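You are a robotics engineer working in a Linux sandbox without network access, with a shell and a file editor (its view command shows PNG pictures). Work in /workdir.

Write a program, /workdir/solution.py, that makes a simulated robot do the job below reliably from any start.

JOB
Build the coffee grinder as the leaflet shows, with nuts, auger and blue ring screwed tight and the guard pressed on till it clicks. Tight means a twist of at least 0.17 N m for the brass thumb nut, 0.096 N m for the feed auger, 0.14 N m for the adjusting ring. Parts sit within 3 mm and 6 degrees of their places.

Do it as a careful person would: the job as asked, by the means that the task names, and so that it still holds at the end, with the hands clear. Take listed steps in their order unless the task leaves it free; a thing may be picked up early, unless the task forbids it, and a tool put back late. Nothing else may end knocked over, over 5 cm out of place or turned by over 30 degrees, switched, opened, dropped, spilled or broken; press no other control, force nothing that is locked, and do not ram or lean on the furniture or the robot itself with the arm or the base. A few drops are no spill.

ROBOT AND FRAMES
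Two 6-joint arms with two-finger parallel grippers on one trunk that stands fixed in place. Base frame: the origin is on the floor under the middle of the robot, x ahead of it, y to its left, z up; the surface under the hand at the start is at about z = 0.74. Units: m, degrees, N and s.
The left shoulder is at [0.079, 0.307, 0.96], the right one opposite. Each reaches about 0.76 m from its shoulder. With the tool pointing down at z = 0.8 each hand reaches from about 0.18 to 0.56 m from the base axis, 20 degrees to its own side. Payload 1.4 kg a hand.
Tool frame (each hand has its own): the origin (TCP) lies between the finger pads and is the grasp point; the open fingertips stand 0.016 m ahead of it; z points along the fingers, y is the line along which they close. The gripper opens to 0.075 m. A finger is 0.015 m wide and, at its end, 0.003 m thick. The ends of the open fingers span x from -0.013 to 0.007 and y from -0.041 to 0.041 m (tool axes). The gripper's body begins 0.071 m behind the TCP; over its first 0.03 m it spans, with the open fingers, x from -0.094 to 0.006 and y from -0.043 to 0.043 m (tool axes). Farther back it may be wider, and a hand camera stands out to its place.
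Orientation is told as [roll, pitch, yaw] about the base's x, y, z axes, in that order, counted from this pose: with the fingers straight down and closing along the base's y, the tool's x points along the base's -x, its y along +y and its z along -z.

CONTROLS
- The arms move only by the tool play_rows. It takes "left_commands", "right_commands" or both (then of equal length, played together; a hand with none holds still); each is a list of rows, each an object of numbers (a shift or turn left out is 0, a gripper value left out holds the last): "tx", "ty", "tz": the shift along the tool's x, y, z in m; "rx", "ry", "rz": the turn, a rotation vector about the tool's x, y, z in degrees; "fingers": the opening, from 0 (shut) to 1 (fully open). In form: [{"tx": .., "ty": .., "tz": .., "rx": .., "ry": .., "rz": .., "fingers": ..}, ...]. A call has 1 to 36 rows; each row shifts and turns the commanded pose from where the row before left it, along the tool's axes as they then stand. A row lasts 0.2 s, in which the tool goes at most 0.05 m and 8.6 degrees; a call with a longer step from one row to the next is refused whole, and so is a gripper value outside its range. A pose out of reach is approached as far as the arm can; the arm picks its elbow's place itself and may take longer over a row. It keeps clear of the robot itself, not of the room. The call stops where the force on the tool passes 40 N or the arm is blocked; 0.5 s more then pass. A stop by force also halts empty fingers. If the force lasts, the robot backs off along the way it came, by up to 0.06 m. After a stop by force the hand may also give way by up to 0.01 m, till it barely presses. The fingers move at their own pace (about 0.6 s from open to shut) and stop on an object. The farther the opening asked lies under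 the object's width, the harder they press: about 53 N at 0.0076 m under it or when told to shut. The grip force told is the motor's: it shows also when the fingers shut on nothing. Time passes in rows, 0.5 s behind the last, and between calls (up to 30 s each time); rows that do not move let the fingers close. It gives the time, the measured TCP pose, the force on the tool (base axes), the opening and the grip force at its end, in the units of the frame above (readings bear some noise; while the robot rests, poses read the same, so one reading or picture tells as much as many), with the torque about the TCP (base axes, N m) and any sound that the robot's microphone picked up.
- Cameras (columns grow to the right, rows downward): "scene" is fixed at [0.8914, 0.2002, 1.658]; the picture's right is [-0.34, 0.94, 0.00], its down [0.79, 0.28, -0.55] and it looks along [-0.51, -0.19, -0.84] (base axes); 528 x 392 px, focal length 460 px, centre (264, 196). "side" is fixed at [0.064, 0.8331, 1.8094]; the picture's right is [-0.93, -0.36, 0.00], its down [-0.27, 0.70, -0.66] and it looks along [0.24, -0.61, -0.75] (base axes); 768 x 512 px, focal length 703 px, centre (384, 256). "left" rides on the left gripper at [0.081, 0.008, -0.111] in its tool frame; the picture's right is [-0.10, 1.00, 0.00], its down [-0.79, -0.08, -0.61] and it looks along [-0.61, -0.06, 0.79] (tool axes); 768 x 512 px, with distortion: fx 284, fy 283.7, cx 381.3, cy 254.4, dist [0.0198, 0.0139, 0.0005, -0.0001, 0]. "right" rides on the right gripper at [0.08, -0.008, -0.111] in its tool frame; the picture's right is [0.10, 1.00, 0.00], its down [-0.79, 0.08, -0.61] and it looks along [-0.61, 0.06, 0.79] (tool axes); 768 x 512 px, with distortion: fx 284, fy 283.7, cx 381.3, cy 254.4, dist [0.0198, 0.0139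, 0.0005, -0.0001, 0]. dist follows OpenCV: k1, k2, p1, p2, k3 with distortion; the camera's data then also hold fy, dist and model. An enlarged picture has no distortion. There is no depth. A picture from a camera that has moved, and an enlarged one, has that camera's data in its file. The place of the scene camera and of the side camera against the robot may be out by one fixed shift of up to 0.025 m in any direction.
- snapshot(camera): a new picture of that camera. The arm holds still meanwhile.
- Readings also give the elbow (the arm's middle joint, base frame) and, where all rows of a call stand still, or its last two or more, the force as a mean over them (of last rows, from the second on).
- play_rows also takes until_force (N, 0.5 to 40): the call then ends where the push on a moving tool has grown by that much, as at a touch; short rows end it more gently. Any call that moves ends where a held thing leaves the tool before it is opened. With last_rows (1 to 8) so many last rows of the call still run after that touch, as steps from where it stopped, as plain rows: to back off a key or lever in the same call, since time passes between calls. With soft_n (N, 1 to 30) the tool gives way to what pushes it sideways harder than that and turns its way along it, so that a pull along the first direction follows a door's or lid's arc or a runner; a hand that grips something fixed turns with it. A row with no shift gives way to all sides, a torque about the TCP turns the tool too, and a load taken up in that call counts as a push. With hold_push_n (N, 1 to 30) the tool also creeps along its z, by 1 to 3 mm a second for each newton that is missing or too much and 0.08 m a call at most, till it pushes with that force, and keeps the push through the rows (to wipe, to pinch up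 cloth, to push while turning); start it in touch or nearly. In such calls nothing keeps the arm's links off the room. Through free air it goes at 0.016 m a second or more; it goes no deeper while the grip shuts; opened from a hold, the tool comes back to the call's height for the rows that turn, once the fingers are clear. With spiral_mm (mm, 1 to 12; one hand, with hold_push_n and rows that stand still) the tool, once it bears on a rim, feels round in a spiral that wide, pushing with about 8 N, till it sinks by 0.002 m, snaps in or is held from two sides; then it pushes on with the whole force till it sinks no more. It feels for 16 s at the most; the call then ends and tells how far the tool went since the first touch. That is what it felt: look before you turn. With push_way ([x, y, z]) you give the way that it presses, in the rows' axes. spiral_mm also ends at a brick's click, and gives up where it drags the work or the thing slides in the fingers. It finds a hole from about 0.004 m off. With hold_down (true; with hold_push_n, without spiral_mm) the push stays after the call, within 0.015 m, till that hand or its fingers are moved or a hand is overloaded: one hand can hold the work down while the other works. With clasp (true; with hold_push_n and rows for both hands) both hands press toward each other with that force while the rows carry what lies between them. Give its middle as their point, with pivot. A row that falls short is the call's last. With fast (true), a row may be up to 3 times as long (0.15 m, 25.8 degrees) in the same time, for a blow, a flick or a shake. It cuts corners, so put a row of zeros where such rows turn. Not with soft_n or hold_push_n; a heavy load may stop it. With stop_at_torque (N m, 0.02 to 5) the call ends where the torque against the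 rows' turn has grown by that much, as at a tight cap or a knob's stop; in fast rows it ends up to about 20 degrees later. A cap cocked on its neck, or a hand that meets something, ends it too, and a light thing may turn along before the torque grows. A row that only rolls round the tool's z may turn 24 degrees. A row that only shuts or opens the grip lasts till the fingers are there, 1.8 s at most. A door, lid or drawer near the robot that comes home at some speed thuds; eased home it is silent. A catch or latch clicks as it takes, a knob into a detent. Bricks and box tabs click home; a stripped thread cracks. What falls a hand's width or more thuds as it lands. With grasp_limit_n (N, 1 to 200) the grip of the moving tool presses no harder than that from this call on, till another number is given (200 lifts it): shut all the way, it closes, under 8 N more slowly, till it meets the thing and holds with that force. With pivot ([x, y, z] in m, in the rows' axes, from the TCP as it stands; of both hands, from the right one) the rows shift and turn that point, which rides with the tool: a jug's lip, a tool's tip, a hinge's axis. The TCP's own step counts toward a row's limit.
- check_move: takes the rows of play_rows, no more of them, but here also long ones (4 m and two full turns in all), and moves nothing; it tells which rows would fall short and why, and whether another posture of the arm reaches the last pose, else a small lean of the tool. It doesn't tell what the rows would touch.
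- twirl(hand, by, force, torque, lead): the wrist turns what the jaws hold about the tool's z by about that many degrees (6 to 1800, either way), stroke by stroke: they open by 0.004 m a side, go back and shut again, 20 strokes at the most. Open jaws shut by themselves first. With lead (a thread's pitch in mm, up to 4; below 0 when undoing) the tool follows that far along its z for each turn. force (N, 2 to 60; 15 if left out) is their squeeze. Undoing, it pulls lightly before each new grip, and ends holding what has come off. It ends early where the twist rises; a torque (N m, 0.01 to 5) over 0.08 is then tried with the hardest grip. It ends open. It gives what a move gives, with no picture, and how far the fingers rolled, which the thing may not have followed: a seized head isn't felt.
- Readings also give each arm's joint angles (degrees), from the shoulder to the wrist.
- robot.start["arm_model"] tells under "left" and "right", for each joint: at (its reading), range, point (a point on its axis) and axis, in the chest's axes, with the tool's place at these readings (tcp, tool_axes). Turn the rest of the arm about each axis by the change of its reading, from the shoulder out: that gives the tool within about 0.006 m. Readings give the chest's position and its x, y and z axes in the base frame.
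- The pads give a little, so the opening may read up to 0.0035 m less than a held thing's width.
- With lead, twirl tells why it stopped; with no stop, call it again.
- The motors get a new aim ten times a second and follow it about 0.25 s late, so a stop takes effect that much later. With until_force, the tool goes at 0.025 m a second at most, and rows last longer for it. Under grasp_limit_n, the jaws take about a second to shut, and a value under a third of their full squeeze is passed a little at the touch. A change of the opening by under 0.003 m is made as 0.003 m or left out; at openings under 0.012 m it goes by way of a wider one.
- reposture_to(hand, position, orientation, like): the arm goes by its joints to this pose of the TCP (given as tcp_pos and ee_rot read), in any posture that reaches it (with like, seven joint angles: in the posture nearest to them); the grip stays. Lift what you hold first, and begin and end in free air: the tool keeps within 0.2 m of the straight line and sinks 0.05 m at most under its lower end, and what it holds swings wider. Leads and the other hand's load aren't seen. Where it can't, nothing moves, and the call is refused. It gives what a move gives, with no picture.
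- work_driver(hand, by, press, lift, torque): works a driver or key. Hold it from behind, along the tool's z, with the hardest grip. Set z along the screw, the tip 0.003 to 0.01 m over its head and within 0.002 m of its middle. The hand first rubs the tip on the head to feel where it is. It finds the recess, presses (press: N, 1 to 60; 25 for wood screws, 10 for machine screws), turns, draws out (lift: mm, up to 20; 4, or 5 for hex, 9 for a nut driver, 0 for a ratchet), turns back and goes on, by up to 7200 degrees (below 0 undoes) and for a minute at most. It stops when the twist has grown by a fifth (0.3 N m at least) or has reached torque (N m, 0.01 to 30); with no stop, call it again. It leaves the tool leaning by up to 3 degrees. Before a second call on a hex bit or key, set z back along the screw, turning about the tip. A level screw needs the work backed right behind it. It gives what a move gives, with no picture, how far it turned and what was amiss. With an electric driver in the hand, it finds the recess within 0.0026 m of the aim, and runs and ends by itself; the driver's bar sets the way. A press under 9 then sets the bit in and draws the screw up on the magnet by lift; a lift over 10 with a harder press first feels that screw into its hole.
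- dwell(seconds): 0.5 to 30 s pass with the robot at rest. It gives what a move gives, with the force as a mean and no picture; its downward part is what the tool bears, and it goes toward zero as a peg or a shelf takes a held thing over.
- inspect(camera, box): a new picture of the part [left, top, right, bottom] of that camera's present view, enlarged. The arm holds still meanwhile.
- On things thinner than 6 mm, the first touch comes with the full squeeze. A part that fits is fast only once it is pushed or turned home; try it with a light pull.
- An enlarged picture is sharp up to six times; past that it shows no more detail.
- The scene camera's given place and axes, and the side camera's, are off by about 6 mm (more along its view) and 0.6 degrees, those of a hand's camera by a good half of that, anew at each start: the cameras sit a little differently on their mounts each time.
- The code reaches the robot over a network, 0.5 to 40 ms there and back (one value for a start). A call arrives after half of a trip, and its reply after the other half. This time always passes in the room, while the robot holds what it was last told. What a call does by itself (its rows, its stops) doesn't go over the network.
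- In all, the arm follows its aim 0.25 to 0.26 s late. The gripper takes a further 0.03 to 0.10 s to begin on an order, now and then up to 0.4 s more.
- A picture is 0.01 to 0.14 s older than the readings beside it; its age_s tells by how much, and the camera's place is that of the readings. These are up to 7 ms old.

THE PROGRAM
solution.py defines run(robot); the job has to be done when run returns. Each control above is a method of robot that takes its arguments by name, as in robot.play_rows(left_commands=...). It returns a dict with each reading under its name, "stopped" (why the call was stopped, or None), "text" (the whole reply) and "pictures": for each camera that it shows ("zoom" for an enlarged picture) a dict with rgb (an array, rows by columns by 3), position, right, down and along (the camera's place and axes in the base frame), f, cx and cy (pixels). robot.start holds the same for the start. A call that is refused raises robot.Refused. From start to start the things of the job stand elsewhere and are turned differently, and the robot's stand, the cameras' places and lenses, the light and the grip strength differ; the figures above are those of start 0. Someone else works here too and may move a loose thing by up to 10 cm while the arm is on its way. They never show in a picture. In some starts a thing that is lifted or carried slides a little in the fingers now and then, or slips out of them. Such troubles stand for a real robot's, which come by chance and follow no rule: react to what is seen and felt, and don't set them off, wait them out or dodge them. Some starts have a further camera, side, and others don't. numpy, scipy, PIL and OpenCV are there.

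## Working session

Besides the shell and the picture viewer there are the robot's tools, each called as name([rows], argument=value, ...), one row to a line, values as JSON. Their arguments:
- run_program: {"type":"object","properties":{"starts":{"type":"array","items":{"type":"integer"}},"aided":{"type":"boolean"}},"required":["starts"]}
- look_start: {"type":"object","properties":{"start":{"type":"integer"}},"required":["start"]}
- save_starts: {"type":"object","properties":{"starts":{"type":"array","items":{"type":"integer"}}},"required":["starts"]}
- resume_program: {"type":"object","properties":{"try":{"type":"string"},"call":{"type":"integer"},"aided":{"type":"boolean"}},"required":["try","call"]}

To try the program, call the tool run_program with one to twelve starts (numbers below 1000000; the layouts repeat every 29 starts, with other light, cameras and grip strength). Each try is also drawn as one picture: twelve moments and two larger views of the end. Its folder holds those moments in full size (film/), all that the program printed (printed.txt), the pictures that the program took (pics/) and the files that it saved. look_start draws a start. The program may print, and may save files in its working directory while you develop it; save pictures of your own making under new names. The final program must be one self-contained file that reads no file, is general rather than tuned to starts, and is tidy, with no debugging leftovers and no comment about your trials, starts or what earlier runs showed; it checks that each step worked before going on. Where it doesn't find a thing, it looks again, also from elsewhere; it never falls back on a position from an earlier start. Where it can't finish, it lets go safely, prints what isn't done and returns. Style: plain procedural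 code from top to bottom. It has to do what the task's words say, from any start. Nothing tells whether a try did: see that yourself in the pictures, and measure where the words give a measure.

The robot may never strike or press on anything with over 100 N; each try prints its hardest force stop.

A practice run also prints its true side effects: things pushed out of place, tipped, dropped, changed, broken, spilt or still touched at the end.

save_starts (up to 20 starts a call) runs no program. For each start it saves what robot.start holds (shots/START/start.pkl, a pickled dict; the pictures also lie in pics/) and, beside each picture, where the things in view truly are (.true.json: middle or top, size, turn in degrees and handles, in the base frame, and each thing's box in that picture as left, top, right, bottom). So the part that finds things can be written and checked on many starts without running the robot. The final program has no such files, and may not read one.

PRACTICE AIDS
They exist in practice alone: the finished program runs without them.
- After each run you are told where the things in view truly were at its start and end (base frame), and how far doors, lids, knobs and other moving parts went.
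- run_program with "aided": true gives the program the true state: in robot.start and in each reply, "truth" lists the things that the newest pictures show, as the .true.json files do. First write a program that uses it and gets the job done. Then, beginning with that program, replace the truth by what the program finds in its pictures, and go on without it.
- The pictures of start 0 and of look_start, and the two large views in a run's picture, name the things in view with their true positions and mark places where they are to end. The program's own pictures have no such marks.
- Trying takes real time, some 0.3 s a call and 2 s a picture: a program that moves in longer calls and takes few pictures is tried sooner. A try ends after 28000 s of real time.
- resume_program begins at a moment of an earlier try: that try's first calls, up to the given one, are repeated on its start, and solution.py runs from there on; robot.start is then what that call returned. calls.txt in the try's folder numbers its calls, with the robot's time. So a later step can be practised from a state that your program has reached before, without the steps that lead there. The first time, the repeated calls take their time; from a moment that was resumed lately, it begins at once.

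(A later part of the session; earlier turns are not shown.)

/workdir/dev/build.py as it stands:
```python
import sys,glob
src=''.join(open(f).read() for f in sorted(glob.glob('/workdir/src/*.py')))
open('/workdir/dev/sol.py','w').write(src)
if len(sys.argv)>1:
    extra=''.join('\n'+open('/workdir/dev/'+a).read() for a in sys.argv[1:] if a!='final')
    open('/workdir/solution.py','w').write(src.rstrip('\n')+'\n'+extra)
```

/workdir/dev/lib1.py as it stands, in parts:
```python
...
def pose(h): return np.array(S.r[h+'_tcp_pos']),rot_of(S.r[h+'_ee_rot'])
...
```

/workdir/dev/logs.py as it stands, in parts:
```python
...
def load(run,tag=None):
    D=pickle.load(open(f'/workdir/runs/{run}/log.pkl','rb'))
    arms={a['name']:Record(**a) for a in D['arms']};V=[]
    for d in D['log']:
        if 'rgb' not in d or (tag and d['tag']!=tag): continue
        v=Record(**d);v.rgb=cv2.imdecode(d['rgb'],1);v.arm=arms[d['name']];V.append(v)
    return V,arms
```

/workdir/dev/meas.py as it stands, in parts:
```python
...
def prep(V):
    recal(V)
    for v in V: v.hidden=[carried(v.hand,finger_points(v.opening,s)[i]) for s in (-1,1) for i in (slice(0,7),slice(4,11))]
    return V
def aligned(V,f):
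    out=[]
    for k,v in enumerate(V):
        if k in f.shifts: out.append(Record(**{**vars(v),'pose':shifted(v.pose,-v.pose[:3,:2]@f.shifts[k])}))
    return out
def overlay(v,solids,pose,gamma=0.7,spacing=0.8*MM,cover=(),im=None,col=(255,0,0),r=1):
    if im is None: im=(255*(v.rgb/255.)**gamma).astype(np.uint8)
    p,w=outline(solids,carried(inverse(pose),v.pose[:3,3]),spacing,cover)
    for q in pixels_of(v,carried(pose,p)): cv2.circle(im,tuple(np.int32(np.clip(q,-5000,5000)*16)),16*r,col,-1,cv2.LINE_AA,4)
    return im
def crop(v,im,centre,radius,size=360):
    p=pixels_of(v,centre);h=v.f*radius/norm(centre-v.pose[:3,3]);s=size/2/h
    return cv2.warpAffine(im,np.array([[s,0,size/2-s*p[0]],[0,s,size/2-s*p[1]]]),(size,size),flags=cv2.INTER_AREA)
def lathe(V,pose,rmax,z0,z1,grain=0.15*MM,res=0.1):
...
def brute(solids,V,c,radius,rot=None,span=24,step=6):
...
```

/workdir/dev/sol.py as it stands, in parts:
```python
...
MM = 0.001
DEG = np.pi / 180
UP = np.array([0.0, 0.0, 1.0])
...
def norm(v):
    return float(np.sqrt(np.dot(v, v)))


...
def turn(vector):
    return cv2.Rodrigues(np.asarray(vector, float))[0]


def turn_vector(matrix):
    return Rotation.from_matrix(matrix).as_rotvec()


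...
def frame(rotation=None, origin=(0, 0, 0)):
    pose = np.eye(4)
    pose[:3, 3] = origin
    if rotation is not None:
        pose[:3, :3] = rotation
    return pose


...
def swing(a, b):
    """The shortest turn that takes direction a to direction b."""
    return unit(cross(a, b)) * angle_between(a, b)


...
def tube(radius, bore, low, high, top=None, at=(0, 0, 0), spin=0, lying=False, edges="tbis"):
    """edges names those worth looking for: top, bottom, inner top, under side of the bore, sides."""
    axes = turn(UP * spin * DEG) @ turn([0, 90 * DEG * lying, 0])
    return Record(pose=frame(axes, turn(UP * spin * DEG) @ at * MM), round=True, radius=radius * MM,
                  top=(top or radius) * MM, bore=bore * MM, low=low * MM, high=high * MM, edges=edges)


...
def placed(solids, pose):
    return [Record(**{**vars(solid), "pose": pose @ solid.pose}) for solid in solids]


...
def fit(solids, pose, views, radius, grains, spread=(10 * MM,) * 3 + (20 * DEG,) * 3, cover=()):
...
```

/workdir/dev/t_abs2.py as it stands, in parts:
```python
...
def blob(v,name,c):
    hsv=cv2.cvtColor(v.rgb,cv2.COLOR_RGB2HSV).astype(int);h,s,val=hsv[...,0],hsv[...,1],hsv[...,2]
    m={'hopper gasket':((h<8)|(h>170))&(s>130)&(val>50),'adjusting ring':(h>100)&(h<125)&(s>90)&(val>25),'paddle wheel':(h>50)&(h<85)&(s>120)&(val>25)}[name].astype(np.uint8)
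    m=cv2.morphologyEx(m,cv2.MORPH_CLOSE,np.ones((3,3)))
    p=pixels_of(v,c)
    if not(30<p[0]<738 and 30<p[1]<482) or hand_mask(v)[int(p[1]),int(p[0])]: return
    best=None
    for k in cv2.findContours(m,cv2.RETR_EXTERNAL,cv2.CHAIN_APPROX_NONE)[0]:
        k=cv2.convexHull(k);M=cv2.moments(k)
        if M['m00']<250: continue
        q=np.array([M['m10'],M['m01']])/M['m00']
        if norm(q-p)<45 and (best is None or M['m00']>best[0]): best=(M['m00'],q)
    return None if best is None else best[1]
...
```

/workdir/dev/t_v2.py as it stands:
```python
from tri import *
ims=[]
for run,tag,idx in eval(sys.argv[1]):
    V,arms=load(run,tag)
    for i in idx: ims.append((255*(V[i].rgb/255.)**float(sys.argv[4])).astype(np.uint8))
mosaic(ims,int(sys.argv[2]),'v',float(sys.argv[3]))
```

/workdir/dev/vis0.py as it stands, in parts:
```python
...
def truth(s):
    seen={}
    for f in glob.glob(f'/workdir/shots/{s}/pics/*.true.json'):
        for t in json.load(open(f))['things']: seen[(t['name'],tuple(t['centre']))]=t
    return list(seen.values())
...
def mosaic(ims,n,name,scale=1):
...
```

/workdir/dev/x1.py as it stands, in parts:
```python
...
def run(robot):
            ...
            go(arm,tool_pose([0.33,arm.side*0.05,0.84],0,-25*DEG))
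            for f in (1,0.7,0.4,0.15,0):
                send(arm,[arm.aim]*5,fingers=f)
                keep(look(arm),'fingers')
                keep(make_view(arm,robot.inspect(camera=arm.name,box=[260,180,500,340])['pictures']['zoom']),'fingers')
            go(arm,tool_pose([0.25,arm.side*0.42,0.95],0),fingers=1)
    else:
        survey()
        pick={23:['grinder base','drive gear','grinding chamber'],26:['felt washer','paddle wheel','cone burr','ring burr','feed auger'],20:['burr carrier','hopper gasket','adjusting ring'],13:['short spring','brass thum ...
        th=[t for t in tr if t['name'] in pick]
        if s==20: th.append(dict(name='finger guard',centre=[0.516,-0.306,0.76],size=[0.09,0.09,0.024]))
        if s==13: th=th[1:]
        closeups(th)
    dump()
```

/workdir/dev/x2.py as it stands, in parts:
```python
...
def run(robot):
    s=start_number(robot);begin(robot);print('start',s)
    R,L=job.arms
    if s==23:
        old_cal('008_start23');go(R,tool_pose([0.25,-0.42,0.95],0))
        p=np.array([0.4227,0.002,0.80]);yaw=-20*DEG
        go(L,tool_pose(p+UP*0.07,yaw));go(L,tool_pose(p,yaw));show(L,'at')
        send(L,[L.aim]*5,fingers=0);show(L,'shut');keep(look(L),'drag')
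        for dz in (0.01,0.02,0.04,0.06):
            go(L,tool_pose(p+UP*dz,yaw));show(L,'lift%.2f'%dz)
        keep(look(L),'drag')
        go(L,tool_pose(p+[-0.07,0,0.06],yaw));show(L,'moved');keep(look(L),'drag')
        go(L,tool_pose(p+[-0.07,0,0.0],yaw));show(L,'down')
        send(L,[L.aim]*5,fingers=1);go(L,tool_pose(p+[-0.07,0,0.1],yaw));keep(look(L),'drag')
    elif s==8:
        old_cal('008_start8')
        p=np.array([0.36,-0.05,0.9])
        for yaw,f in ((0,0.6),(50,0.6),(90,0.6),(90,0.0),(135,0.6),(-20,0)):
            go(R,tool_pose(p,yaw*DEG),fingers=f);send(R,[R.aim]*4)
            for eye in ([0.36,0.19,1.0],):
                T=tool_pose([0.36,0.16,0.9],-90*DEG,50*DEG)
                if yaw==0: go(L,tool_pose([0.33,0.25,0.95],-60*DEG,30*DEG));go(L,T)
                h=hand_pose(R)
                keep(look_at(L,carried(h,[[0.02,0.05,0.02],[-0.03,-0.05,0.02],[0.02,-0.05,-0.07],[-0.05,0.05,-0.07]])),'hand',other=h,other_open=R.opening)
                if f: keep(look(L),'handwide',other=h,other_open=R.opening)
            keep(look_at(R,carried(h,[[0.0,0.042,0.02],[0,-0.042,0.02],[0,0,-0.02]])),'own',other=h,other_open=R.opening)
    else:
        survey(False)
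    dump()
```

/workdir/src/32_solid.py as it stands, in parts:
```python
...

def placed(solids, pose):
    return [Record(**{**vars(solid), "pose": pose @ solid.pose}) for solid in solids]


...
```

View /workdir/pics/v.png

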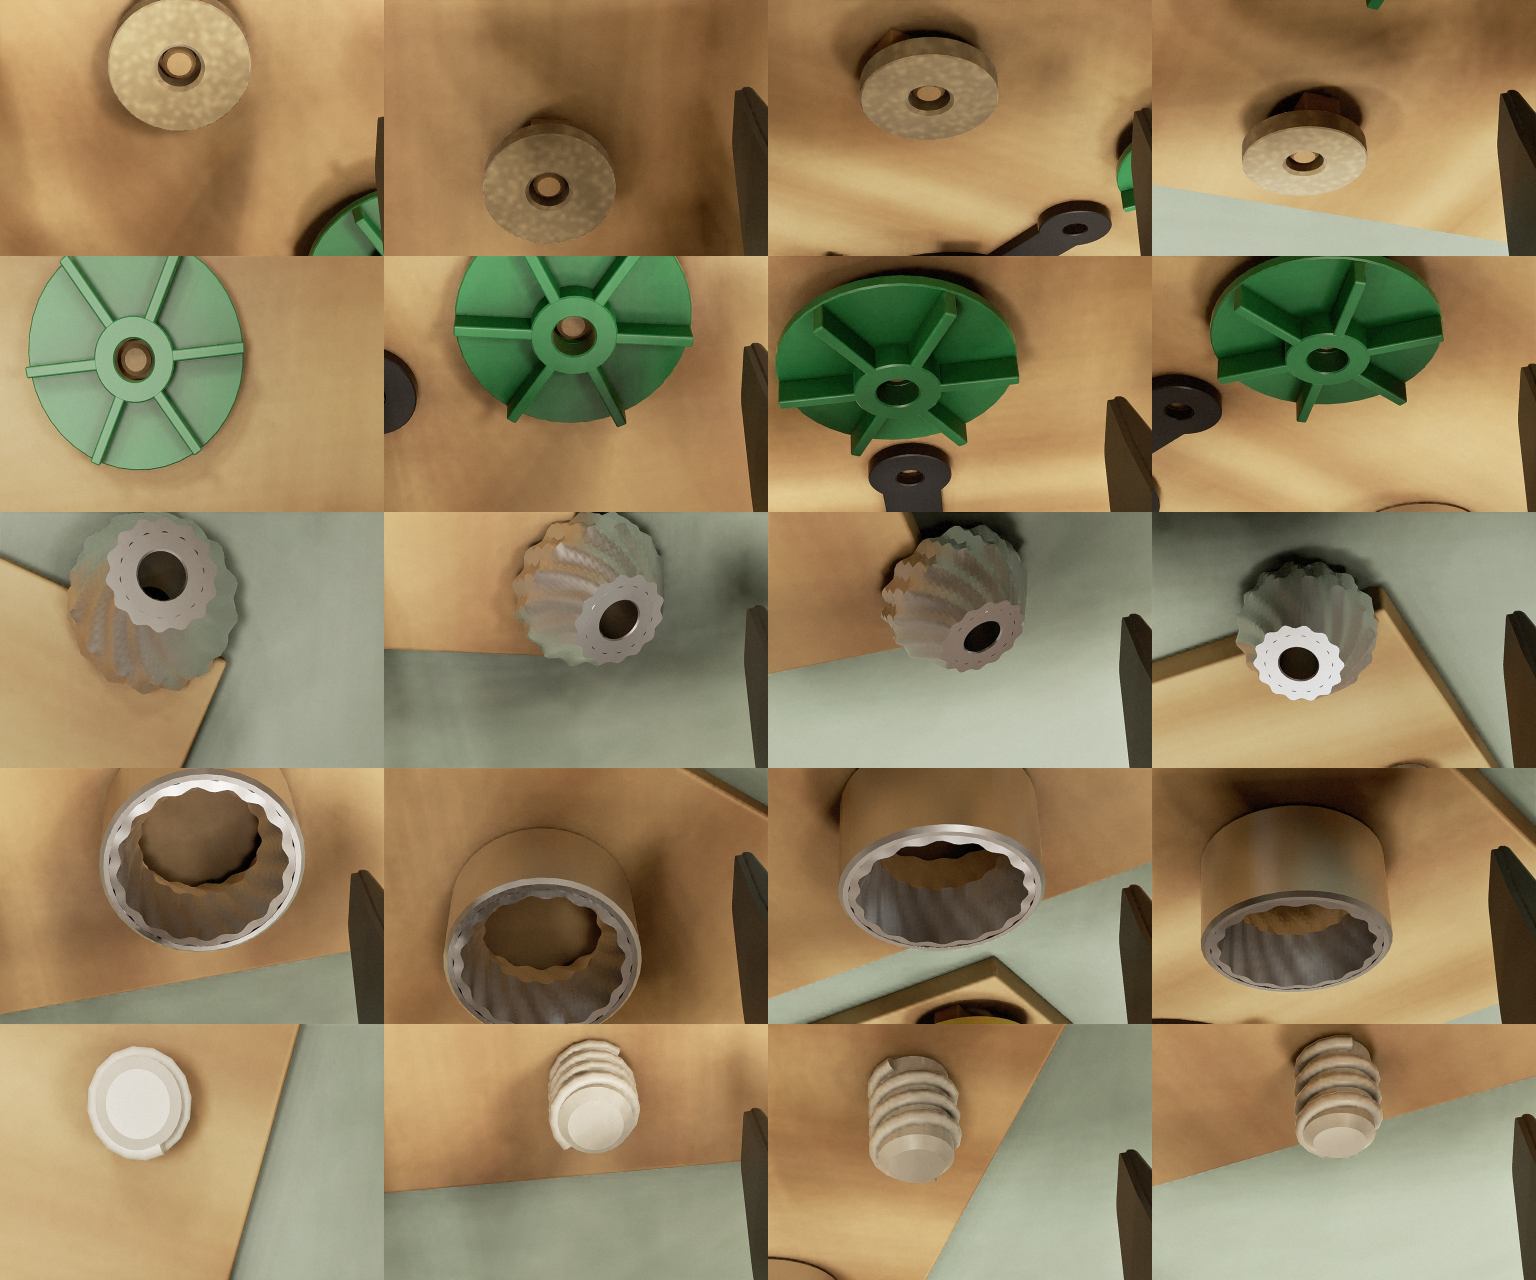

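```bash
cd /workdir/dev; python3 t_v2.py "[('008_start20',t,[0,1,3,4]) for t in ('burr carrier','hopper gasket','adjusting ring','finger guard')]" 4 0.5 0.7; cp ../pics/v.png ../pics/v1.png; python3 - <<'E'
from meas import *
V,arms=load('008_start13');V=prep([v for v in V if v.tag!='cal'])
ims=[]
for v in V:
    c=np.array(v.truth['centre'])+[-0.011,-0.004,-0.002];ims.append(crop(v,(255*(v.rgb/255.)**0.8).astype(np.uint8),c,0.024,250))
print([(v.tag,v.truth['tilt']) for v in V[::6]])
mosaic(ims,6,'v')
E
```

```text
[('short spring', 90), ('short spring', 0), ('brass thumb nut', 90), ('brass thumb nut', 43)]
```

View /workdir/pics/v1.png

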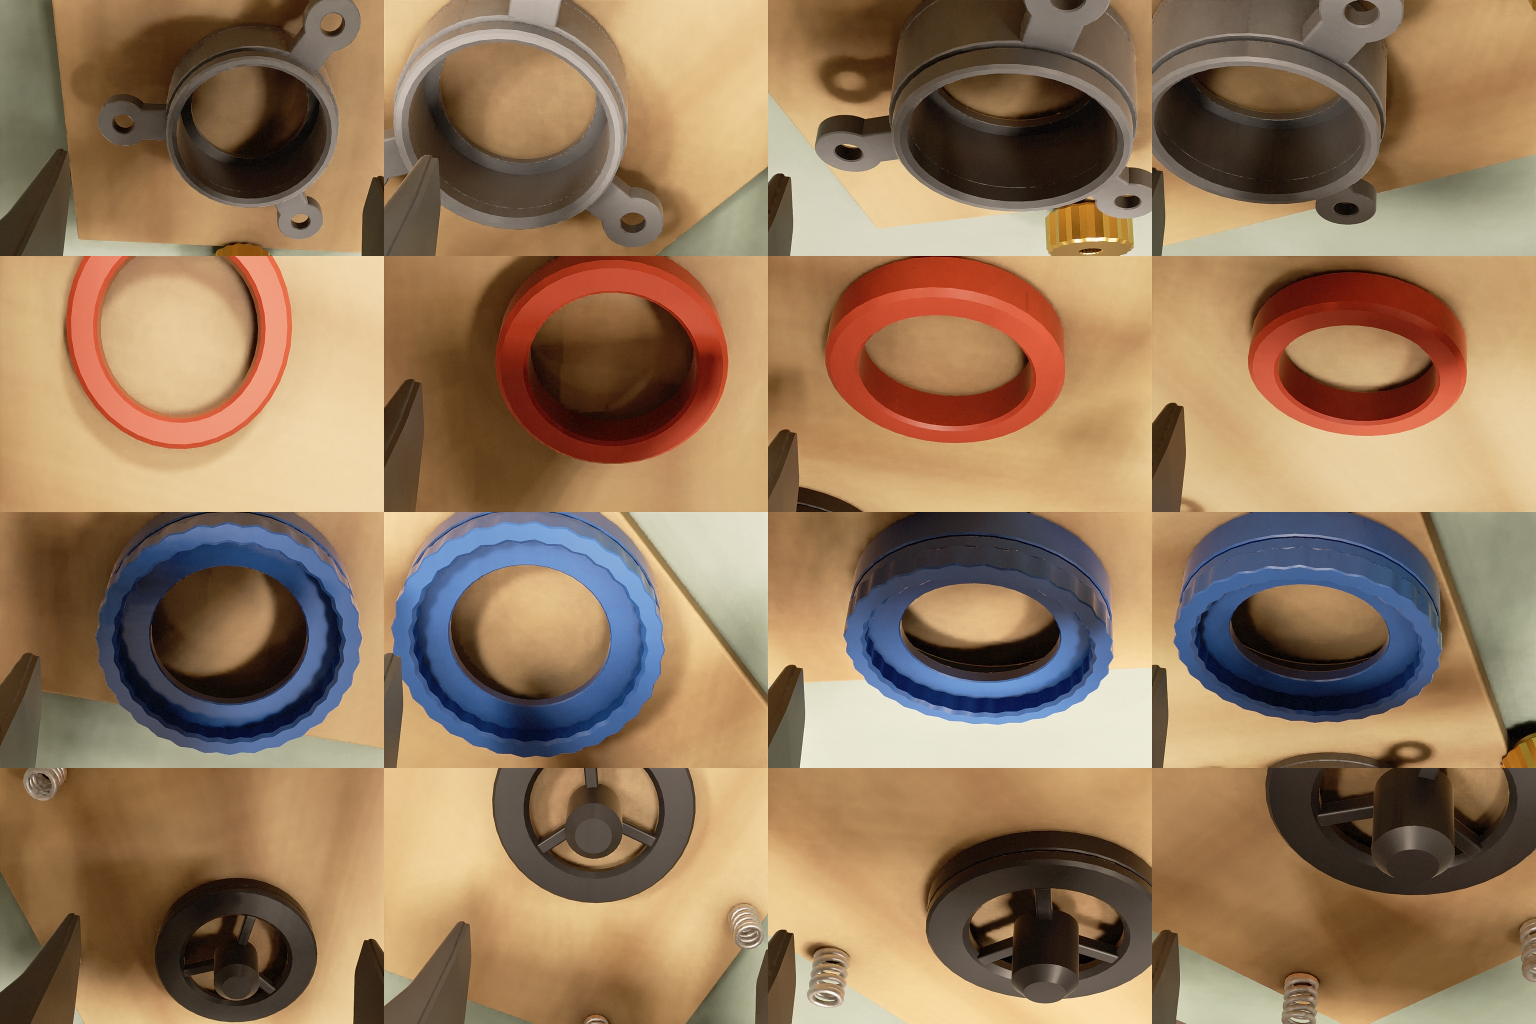

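View /workdir/pics/v.png

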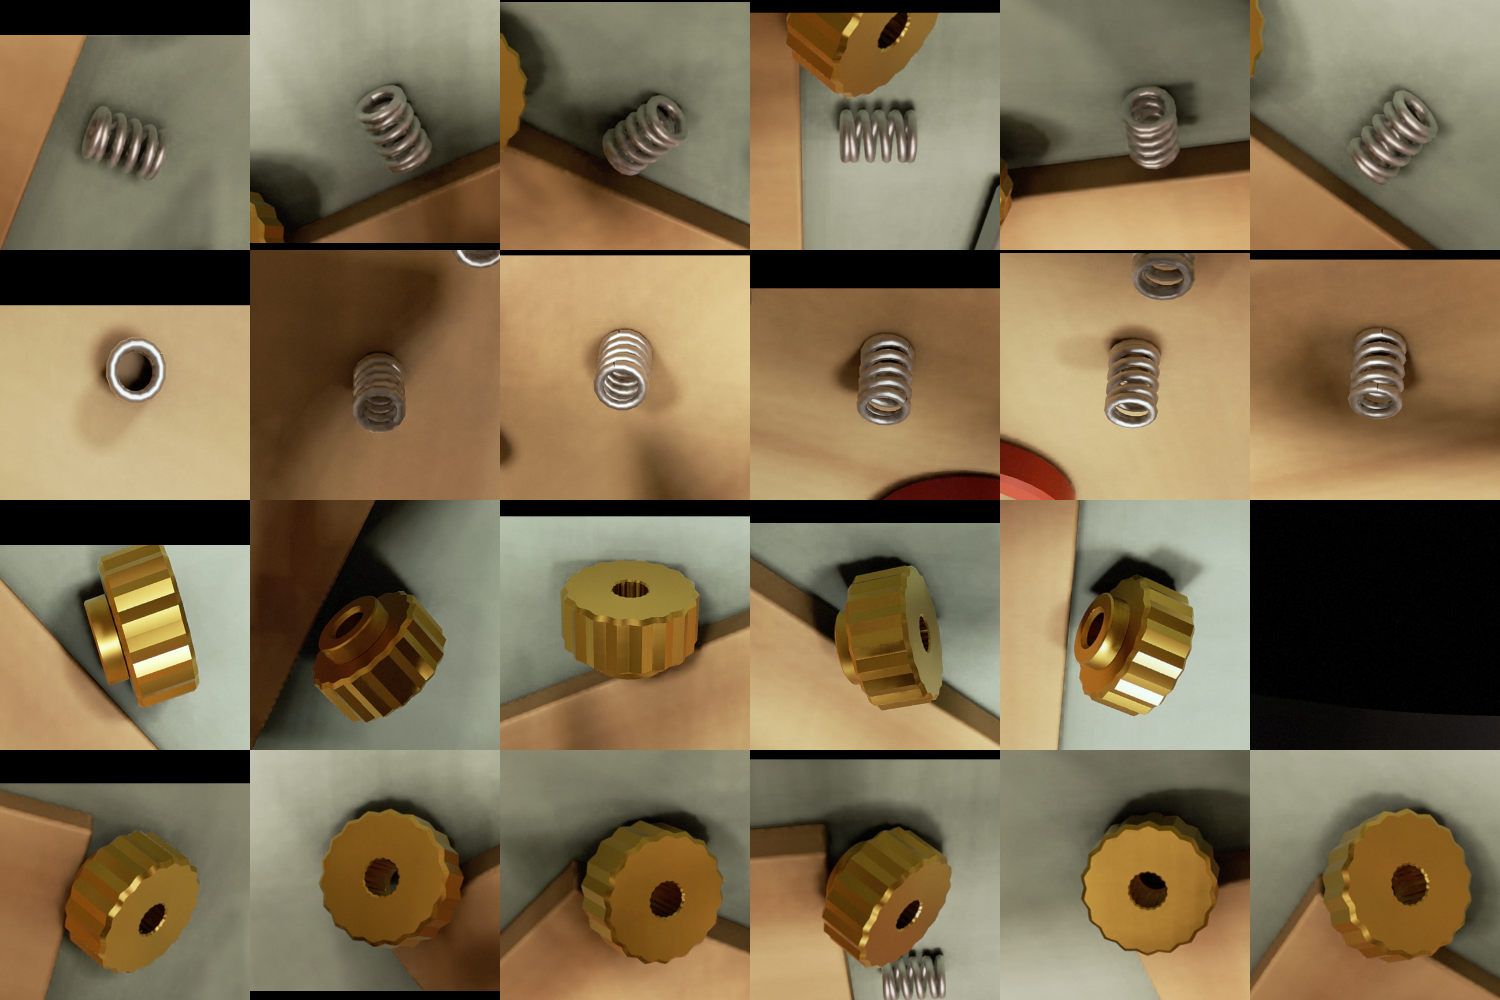

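```bash
cd /workdir/dev; cat > t_m.py <<'E'
from meas import *
import time
G={'drive gear':('008_start23',[tube(30,0,0,10),tube(10,4.5,10,19,edges='ti')],19,31),
'felt washer':('008_start26',[tube(15,4.5,0,5)],5,16),
'paddle wheel':('008_start26',[tube(25,0,0,2.5),tube(9,4.5,2.5,8,edges='ti')],8,26),
'cone burr':('008_start26',[tube(16.5,4.5,0,18,top=9.5)],18,18),
'ring burr':('008_start26',[tube(21.5,18.5,0,24)],24,23),
'feed auger':('008_start26',[tube(9.5,0,0,18,edges='bs'),tube(7.5,0,18,22,top=5.5,edges='tb')],22,11),
'burr carrier':('008_start20',[tube(26,22,0,23)],23,30),
'hopper gasket':('008_start20',[tube(24.5,17,0,10)],10,26),
'adjusting ring':('008_start20',[tube(29.5,24.5,0,16),tube(25,18,9,12,edges='i')],16,32),
'finger guard':('008_start20',[tube(29.5,20,0,7),tube(7.5,0,7,24,edges='ts')],24,31),
'short spring':('008_start13',[tube(5,3.3,0,14)],14,7),
'brass thumb nut':('008_start13',[tube(12.3,3.3,4,15),tube(7.5,3.3,0,4,edges='bsu')],15,14)}
OFF={'008_start23':[-12,0,-2],'008_start26':[-8,-12,0],'008_start20':[-9,-5,-1],'008_start13':[-11,-4,-1]}
ims=[];maps=[];R={}
for name,(run,S,h,r) in G.items():
    V,arms=load(run,name);prep(V);rot=None
    if name=='short spring': V=V[6:]
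    if name=='brass thumb nut': V=V[:5];
    c=np.array(V[0].truth['centre'])+np.array(OFF[run])*MM
    S=placed(S,frame(None,-UP*h/2*MM));t=time.time()
    if name=='brass thumb nut':
        f=max((brute(S,V,c,r*MM*1.3,turn(UP*a*DEG)@turn([0,np.pi/2,0]),span=0) for a in range(0,360,15)),key=lambda f:f.score)
    elif name=='cone burr':
        f=max((brute(S,V,c,r*MM*1.3,turn(UP*a*DEG)@turn([0,0.4,0]),span=3,step=6) for a in range(0,360,30)),key=lambda f:f.score)
    else: f=brute(S,V,c,r*MM*1.3,span=24 if 'guard' in name else 6)
    flat=name not in('brass thumb nut','cone burr')
    f=fit(S,f.pose,V,r*MM*1.4,(0.8,0.4,0.2),spread=[10*MM]*3+[(1 if flat else 20)*DEG]*3)
    print(name,'score %.2f'%f.score,'d',(f.pose[:3,3]-c)/MM,'axis',f.pose[:3,2],'shift rms %.2f'%(np.std(list(f.shifts.values()))/MM),'%.1fs'%(time.time()-t))
    A=aligned(V,f);R[name]=(f.pose,f.shifts)
    ims+=[crop(v,overlay(v,S,f.pose),f.pose[:3,3],r*MM*1.3,256) for v in A[1:4:2]]
    m=lathe(A,f.pose@frame(None,-UP*h/2*MM),r+1,-2,h+3);cv2.putText(m,name,(5,15),0,0.5,(255,255,255));maps.append(m)
mosaic(ims,6,'v');mosaic(maps,4,'v1')
E
python3 t_m.py
```

```text
drive gear score 0.49 d [-0.6  -0.15  1.33] axis [0. 0. 1.] shift rms 0.57 0.9s
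r4.6 z19.9 (0.89)  r10.1 z19.1 (0.67)  r30.2 z9.8 (0.70)  r8.8 z20.2 (0.53)  r0.6 z16.8 (0.54)  r3.8 z20.8 (0.66)  r10.1 z10.5 (0.54)  r26.8 z9.9 (0.26)  r10.1 z11.5 (0.47)  r8.0 z17.1 (0.32)  r2.0 z17.8 (0.40)  r1.5 z17.5 (0.40)
felt washer score 0.58 d [ 1.68 -1.2  -1.32] axis [-0.01  0.01  1.  ] shift rms 0.49 0.4s
r15.1 z5.1 (0.75)  r4.6 z4.5 (0.93)  r2.6 z3.4 (0.87)  r5.5 z5.3 (0.74)  r15.3 z0.7 (0.53)  r15.4 z1.8 (0.48)  r0.8 z-1.1 (0.37)  r2.4 z6.2 (0.53)  r0.5 z8.0 (0.50)  r0.5 z7.5 (0.50)  r3.7 z6.5 (0.54)  r3.1 z7.1 (0.50)
paddle wheel score 0.57 d [ 1.85 -0.35 -1.64] axis [-0.  0.  1.] shift rms 0.58 0.9s
r4.7 z8.0 (0.88)  r9.0 z8.0 (0.72)  r25.2 z2.4 (0.73)  r2.5 z3.4 (0.64)  r0.8 z10.8 (0.50)  r0.5 z1.0 (0.45)  r1.3 z5.5 (0.55)  r3.8 z3.6 (0.51)  r25.3 z0.5 (0.46)  r0.9 z1.9 (0.41)  r2.4 z6.3 (0.50)  r2.0 z9.9 (0.43)
cone burr score 0.25 d [ 2.78  3.34 -0.68] axis [-0.28 -0.13  0.95] shift rms 0.12 2.3s
r4.2 z17.2 (0.58)  r1.3 z12.0 (0.41)  r1.4 z19.7 (0.41)  r1.8 z13.1 (0.41)  r1.8 z-1.4 (0.32)  r2.3 z14.2 (0.40)  r0.6 z20.8 (0.40)  r5.3 z19.4 (0.37)  r0.5 z8.0 (0.27)  r5.2 z20.0 (0.35)  r2.3 z5.7 (0.30)  r5.3 z15.2 (0.38)
ring burr score 0.44 d [ 5.06 -0.03 -3.22] axis [ 0.02 -0.01  1.  ] shift rms 0.24 1.3s
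r21.3 z22.7 (0.63)  r21.5 z24.1 (0.56)  r19.3 z25.5 (0.56)  r1.5 z3.9 (0.26)  r1.3 z13.6 (0.32)  r0.5 z21.3 (0.33)  r22.0 z21.5 (0.49)  r11.0 z14.2 (0.45)  r19.7 z22.9 (0.55)  r13.2 z12.7 (0.40)  r20.7 z24.6 (0.52)  r0.5 z20.4 (0.30)
feed auger score 0.39 d [3.99 1.03 0.26] axis [ 0.01 -0.    1.  ] shift rms 0.28 0.6s
r5.6 z20.2 (0.38)  r7.7 z18.3 (0.50)  r7.7 z16.4 (0.52)  r0.5 z23.9 (0.22)  r0.5 z0.1 (0.48)  r1.2 z9.7 (0.34)  r1.3 z23.4 (0.20)  r2.7 z12.3 (0.26)  r1.0 z-0.5 (0.47)  r0.5 z9.0 (0.35)  r9.6 z13.7 (0.54)  r9.6 z11.2 (0.52)
burr carrier score 0.53 d [-7.46 -1.89 -2.81] axis [-0.  0.  1.] shift rms 0.45 1.2s
r22.1 z23.1 (0.94)  r25.2 z23.6 (0.82)  r23.3 z24.3 (0.74)  r24.6 z24.3 (0.74)  r26.0 z20.4 (0.68)  r21.5 z19.9 (0.61)  r18.8 z4.0 (0.57)  r21.2 z20.9 (0.59)  r1.0 z1.7 (0.33)  r21.9 z4.6 (0.39)  r25.9 z22.6 (0.57)  r22.3 z19.0 (0.52)
hopper gasket score 0.36 d [ 0.46 -0.61 -1.19] axis [-0.02 -0.01  1.  ] shift rms 0.27 0.4s
r17.8 z10.3 (0.68)  r24.6 z10.0 (0.55)  r25.2 z9.2 (0.53)  r18.2 z9.6 (0.59)  r23.2 z11.2 (0.45)  r18.6 z11.3 (0.49)  r24.3 z0.6 (0.48)  r15.5 z3.3 (0.53)  r19.1 z10.5 (0.44)  r18.9 z0.3 (0.43)  r17.0 z12.1 (0.49)  r21.9 z6.7 (0.35)
adjusting ring score 0.49 d [ 1.95  0.31 -1.02] axis [-0.01 -0.    1.  ] shift rms 0.50 0.4s
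r29.4 z16.2 (0.90)  r18.1 z10.9 (0.98)  r25.1 z15.5 (0.83)  r25.9 z16.5 (0.71)  r17.5 z9.2 (0.72)  r24.8 z11.5 (0.66)  r29.8 z8.2 (0.59)  r0.6 z18.6 (0.40)  r28.4 z6.6 (0.60)  r24.1 z17.5 (0.56)  r23.8 z2.2 (0.50)  r30.0 z12.1 (0.49)
finger guard score 0.18 d [-6.27 22.95  1.72] axis [0.03 0.01 1.  ] shift rms 0.10 7.4s
r0.5 z8.4 (0.47)  r1.3 z21.3 (0.47)  r1.1 z25.6 (0.37)  r0.5 z22.7 (0.48)  r2.4 z15.2 (0.43)  r2.1 z21.3 (0.40)  r2.0 z13.2 (0.41)  r1.2 z6.6 (0.42)  r1.2 z12.4 (0.38)  r2.4 z5.3 (0.46)  r3.7 z19.3 (0.36)  r3.9 z9.1 (0.38)
short spring score 0.61 d [-1.33  1.53 -0.26] axis [ 0.02 -0.    1.  ] shift rms 0.22 0.4s
r4.4 z14.7 (0.88)  r4.9 z14.1 (0.85)  r3.5 z13.8 (0.89)  r4.9 z5.1 (0.78)  r5.2 z0.3 (0.74)  r5.1 z3.0 (0.76)  r4.8 z8.4 (0.77)  r4.8 z6.7 (0.77)  r4.6 z12.7 (0.83)  r5.0 z4.0 (0.76)  r4.8 z9.8 (0.75)  r4.7 z10.3 (0.76)
brass thumb nut score 0.49 d [-0.77  2.28  1.33] axis [-0.89  0.46  0.  ] shift rms 0.17 1.1s
r11.7 z14.8 (0.68)  r12.3 z4.1 (0.66)  r0.5 z16.0 (0.58)  r7.1 z-0.2 (0.66)  r0.5 z3.8 (0.50)  r3.3 z14.8 (0.48)  r12.9 z4.8 (0.56)  r3.2 z5.2 (0.48)  r12.7 z14.2 (0.54)  r5.4 z4.3 (0.50)  r0.5 z-0.2 (0.62)  r4.2 z-0.8 (0.66)
```

View /workdir/pics/v.png

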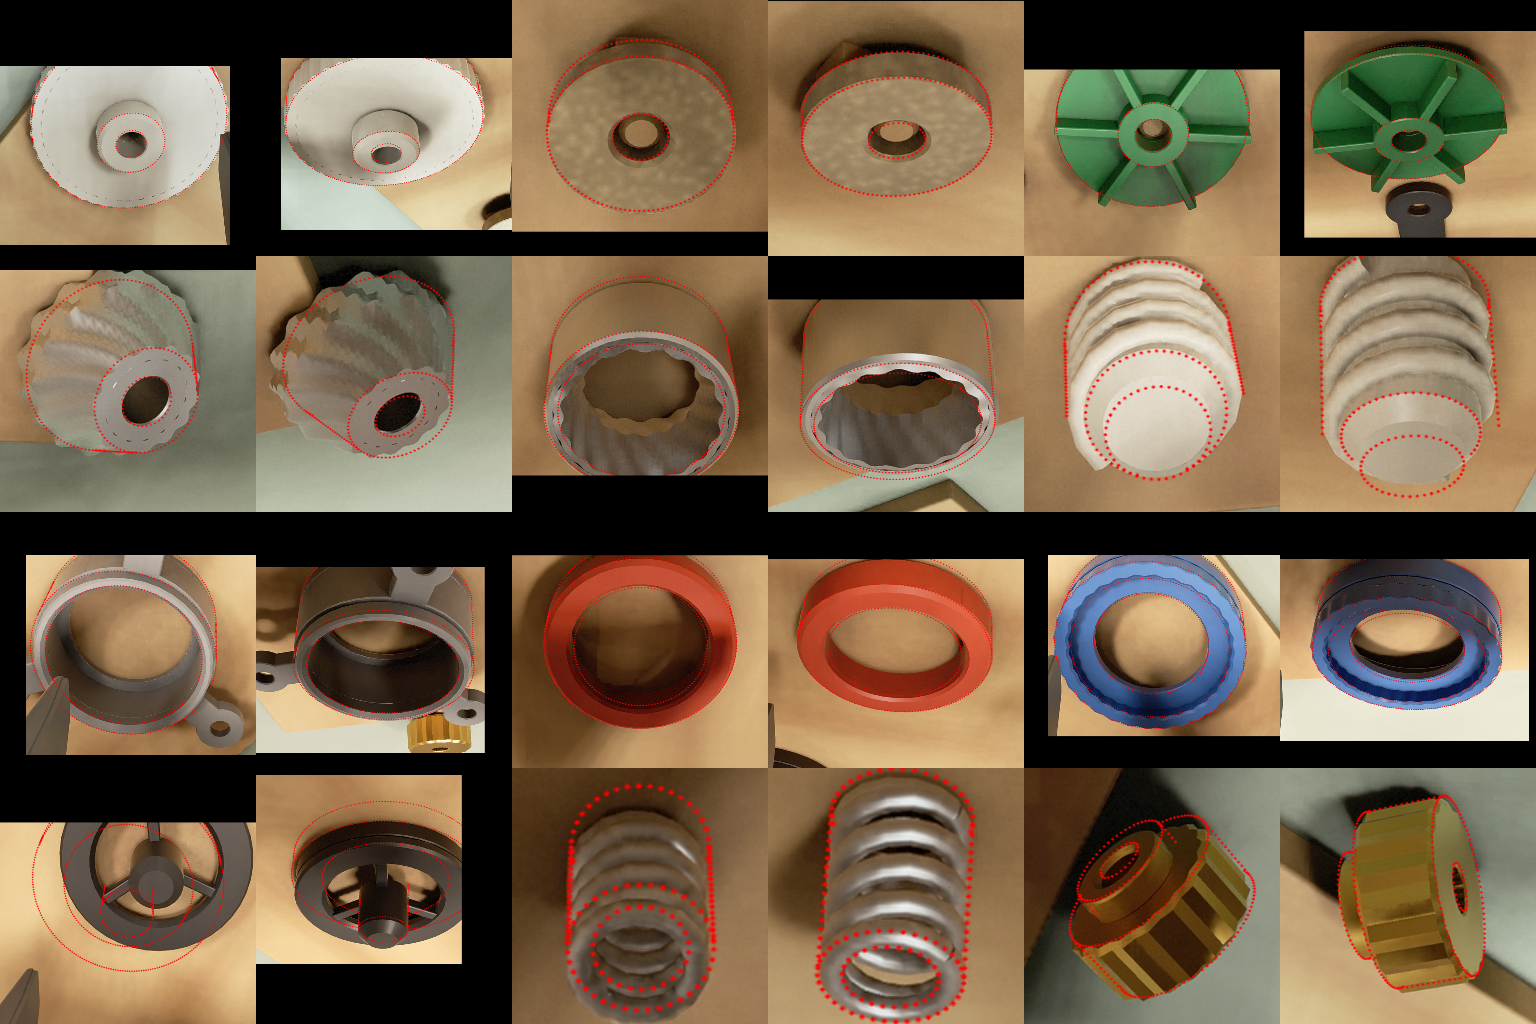

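View /workdir/pics/v1.png

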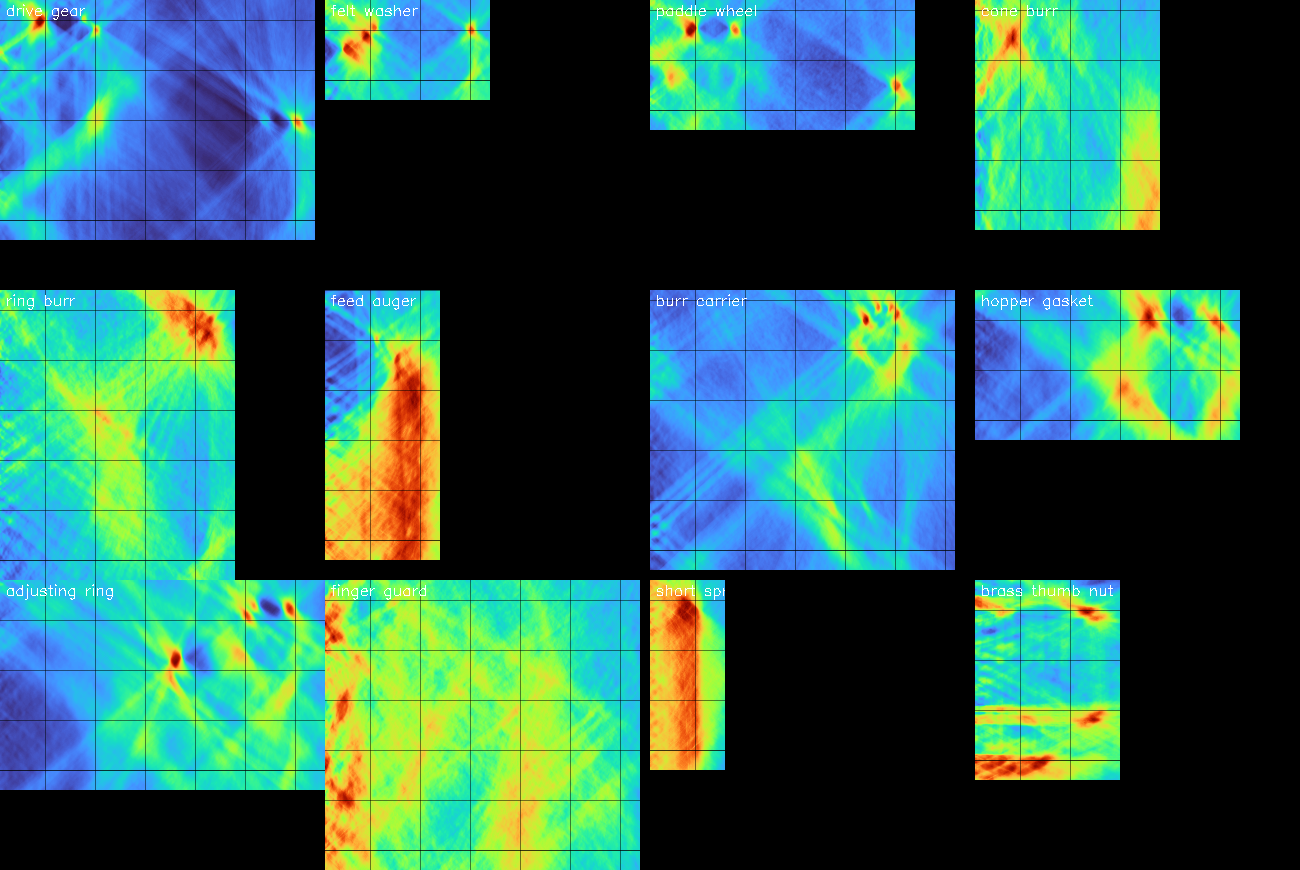

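```bash
cd /workdir && python3 - <<'E'
s=open('src/32_solid.py').read()
s=s.replace('''def placed(''','''def wire(a, b):
    a, b = np.array(a) * MM, np.array(b) * MM
    return Record(pose=frame(turn(swing(UP, b - a)), a), round=True, radius=1e-6, top=1e-6, bore=0, low=0,
                  high=norm(b - a), edges="s")


def placed(''',1)
open('src/32_solid.py','w').write(s)
E
python3 dev/build.py; cd dev; cat > t_f2.py <<'E'
from meas import *
from scipy.optimize import least_squares
V,arms=load('008_start8','fingers');W,_=load('009_start8','own')
V=[v for v in V if not v.dist.any() and v.opening>0.02]+[W[0],W[2]]
print([(v.name,v.opening) for v in V])
def wires(g,o):
    S=[]
    for s in (-1,1):
        P=lambda x,y,z:(x,s*(y+o/2/MM),z)
        S+=[wire(P(6,g[0],14.5),P(6.5,g[1],-10)),wire(P(6.5,g[2],-14),P(7,g[3],-34)),wire(P(-7.5,g[4],14),P(-32,g[5],-12)),wire(P(6,0.4,16),P(6,1.6,16))]
    return S
g=[2.3,6.6,7.9,17,0,0]
ims=[]
for v in V:
    v.pose=v.arm.told_mount;v.hidden=[]
    S=wires(g,v.opening)
    f=fit(S,np.eye(4),[v],0.06,(1.6,0.8,0.4,0.2),spread=[5*MM]*3+[0.2*DEG]*3)
    print(v.name,v.opening,f.score,f.pose[:3,3]/MM+v.pose[:3,:2]@f.shifts[0]/MM,turn_vector(f.pose[:3,:3])/DEG)
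    ims.append(overlay(aligned([v],f)[0],S,f.pose,spacing=1.5*MM))
mosaic([ims[i] for i in (0,2,3,5)],2,'v')
E
python3 t_f2.py
```

```text
[('right', 0.0749), ('right', 0.0531), ('right', 0.03), ('left', 0.0749), ('left', 0.0531), ('left', 0.03), ('right', 0.0449), ('right', 0.0449)]
right 0.0749 0.6677575173139365 [-1.2   1.3   2.17] [ 0.03  0.24 -0.05]
right 0.0531 0.5658046276394552 [-0.63  1.21  0.61] [ 0.01  0.32 -0.04]
right 0.03 0.6080649614759761 [ 0.53  1.04 -0.94] [0.07 0.31 0.02]
left 0.0749 0.63717857856022 [ 4.01  0.44 -5.72] [ 0.1   0.15 -0.09]
left 0.0531 0.5502356613923731 [ 4.36  0.59 -7.05] [-0.09  0.25  0.04]
left 0.03 0.540041644707717 [ 5.66  0.67 -9.21] [-0.04  0.26 -0.01]
right 0.0449 0.6266142760914966 [-0.82  1.15  1.54] [ 0.03  0.13 -0.16]
right 0.0449 0.6718906923536934 [-0.67  1.27  1.26] [ 0.1   0.23 -0.05]
```

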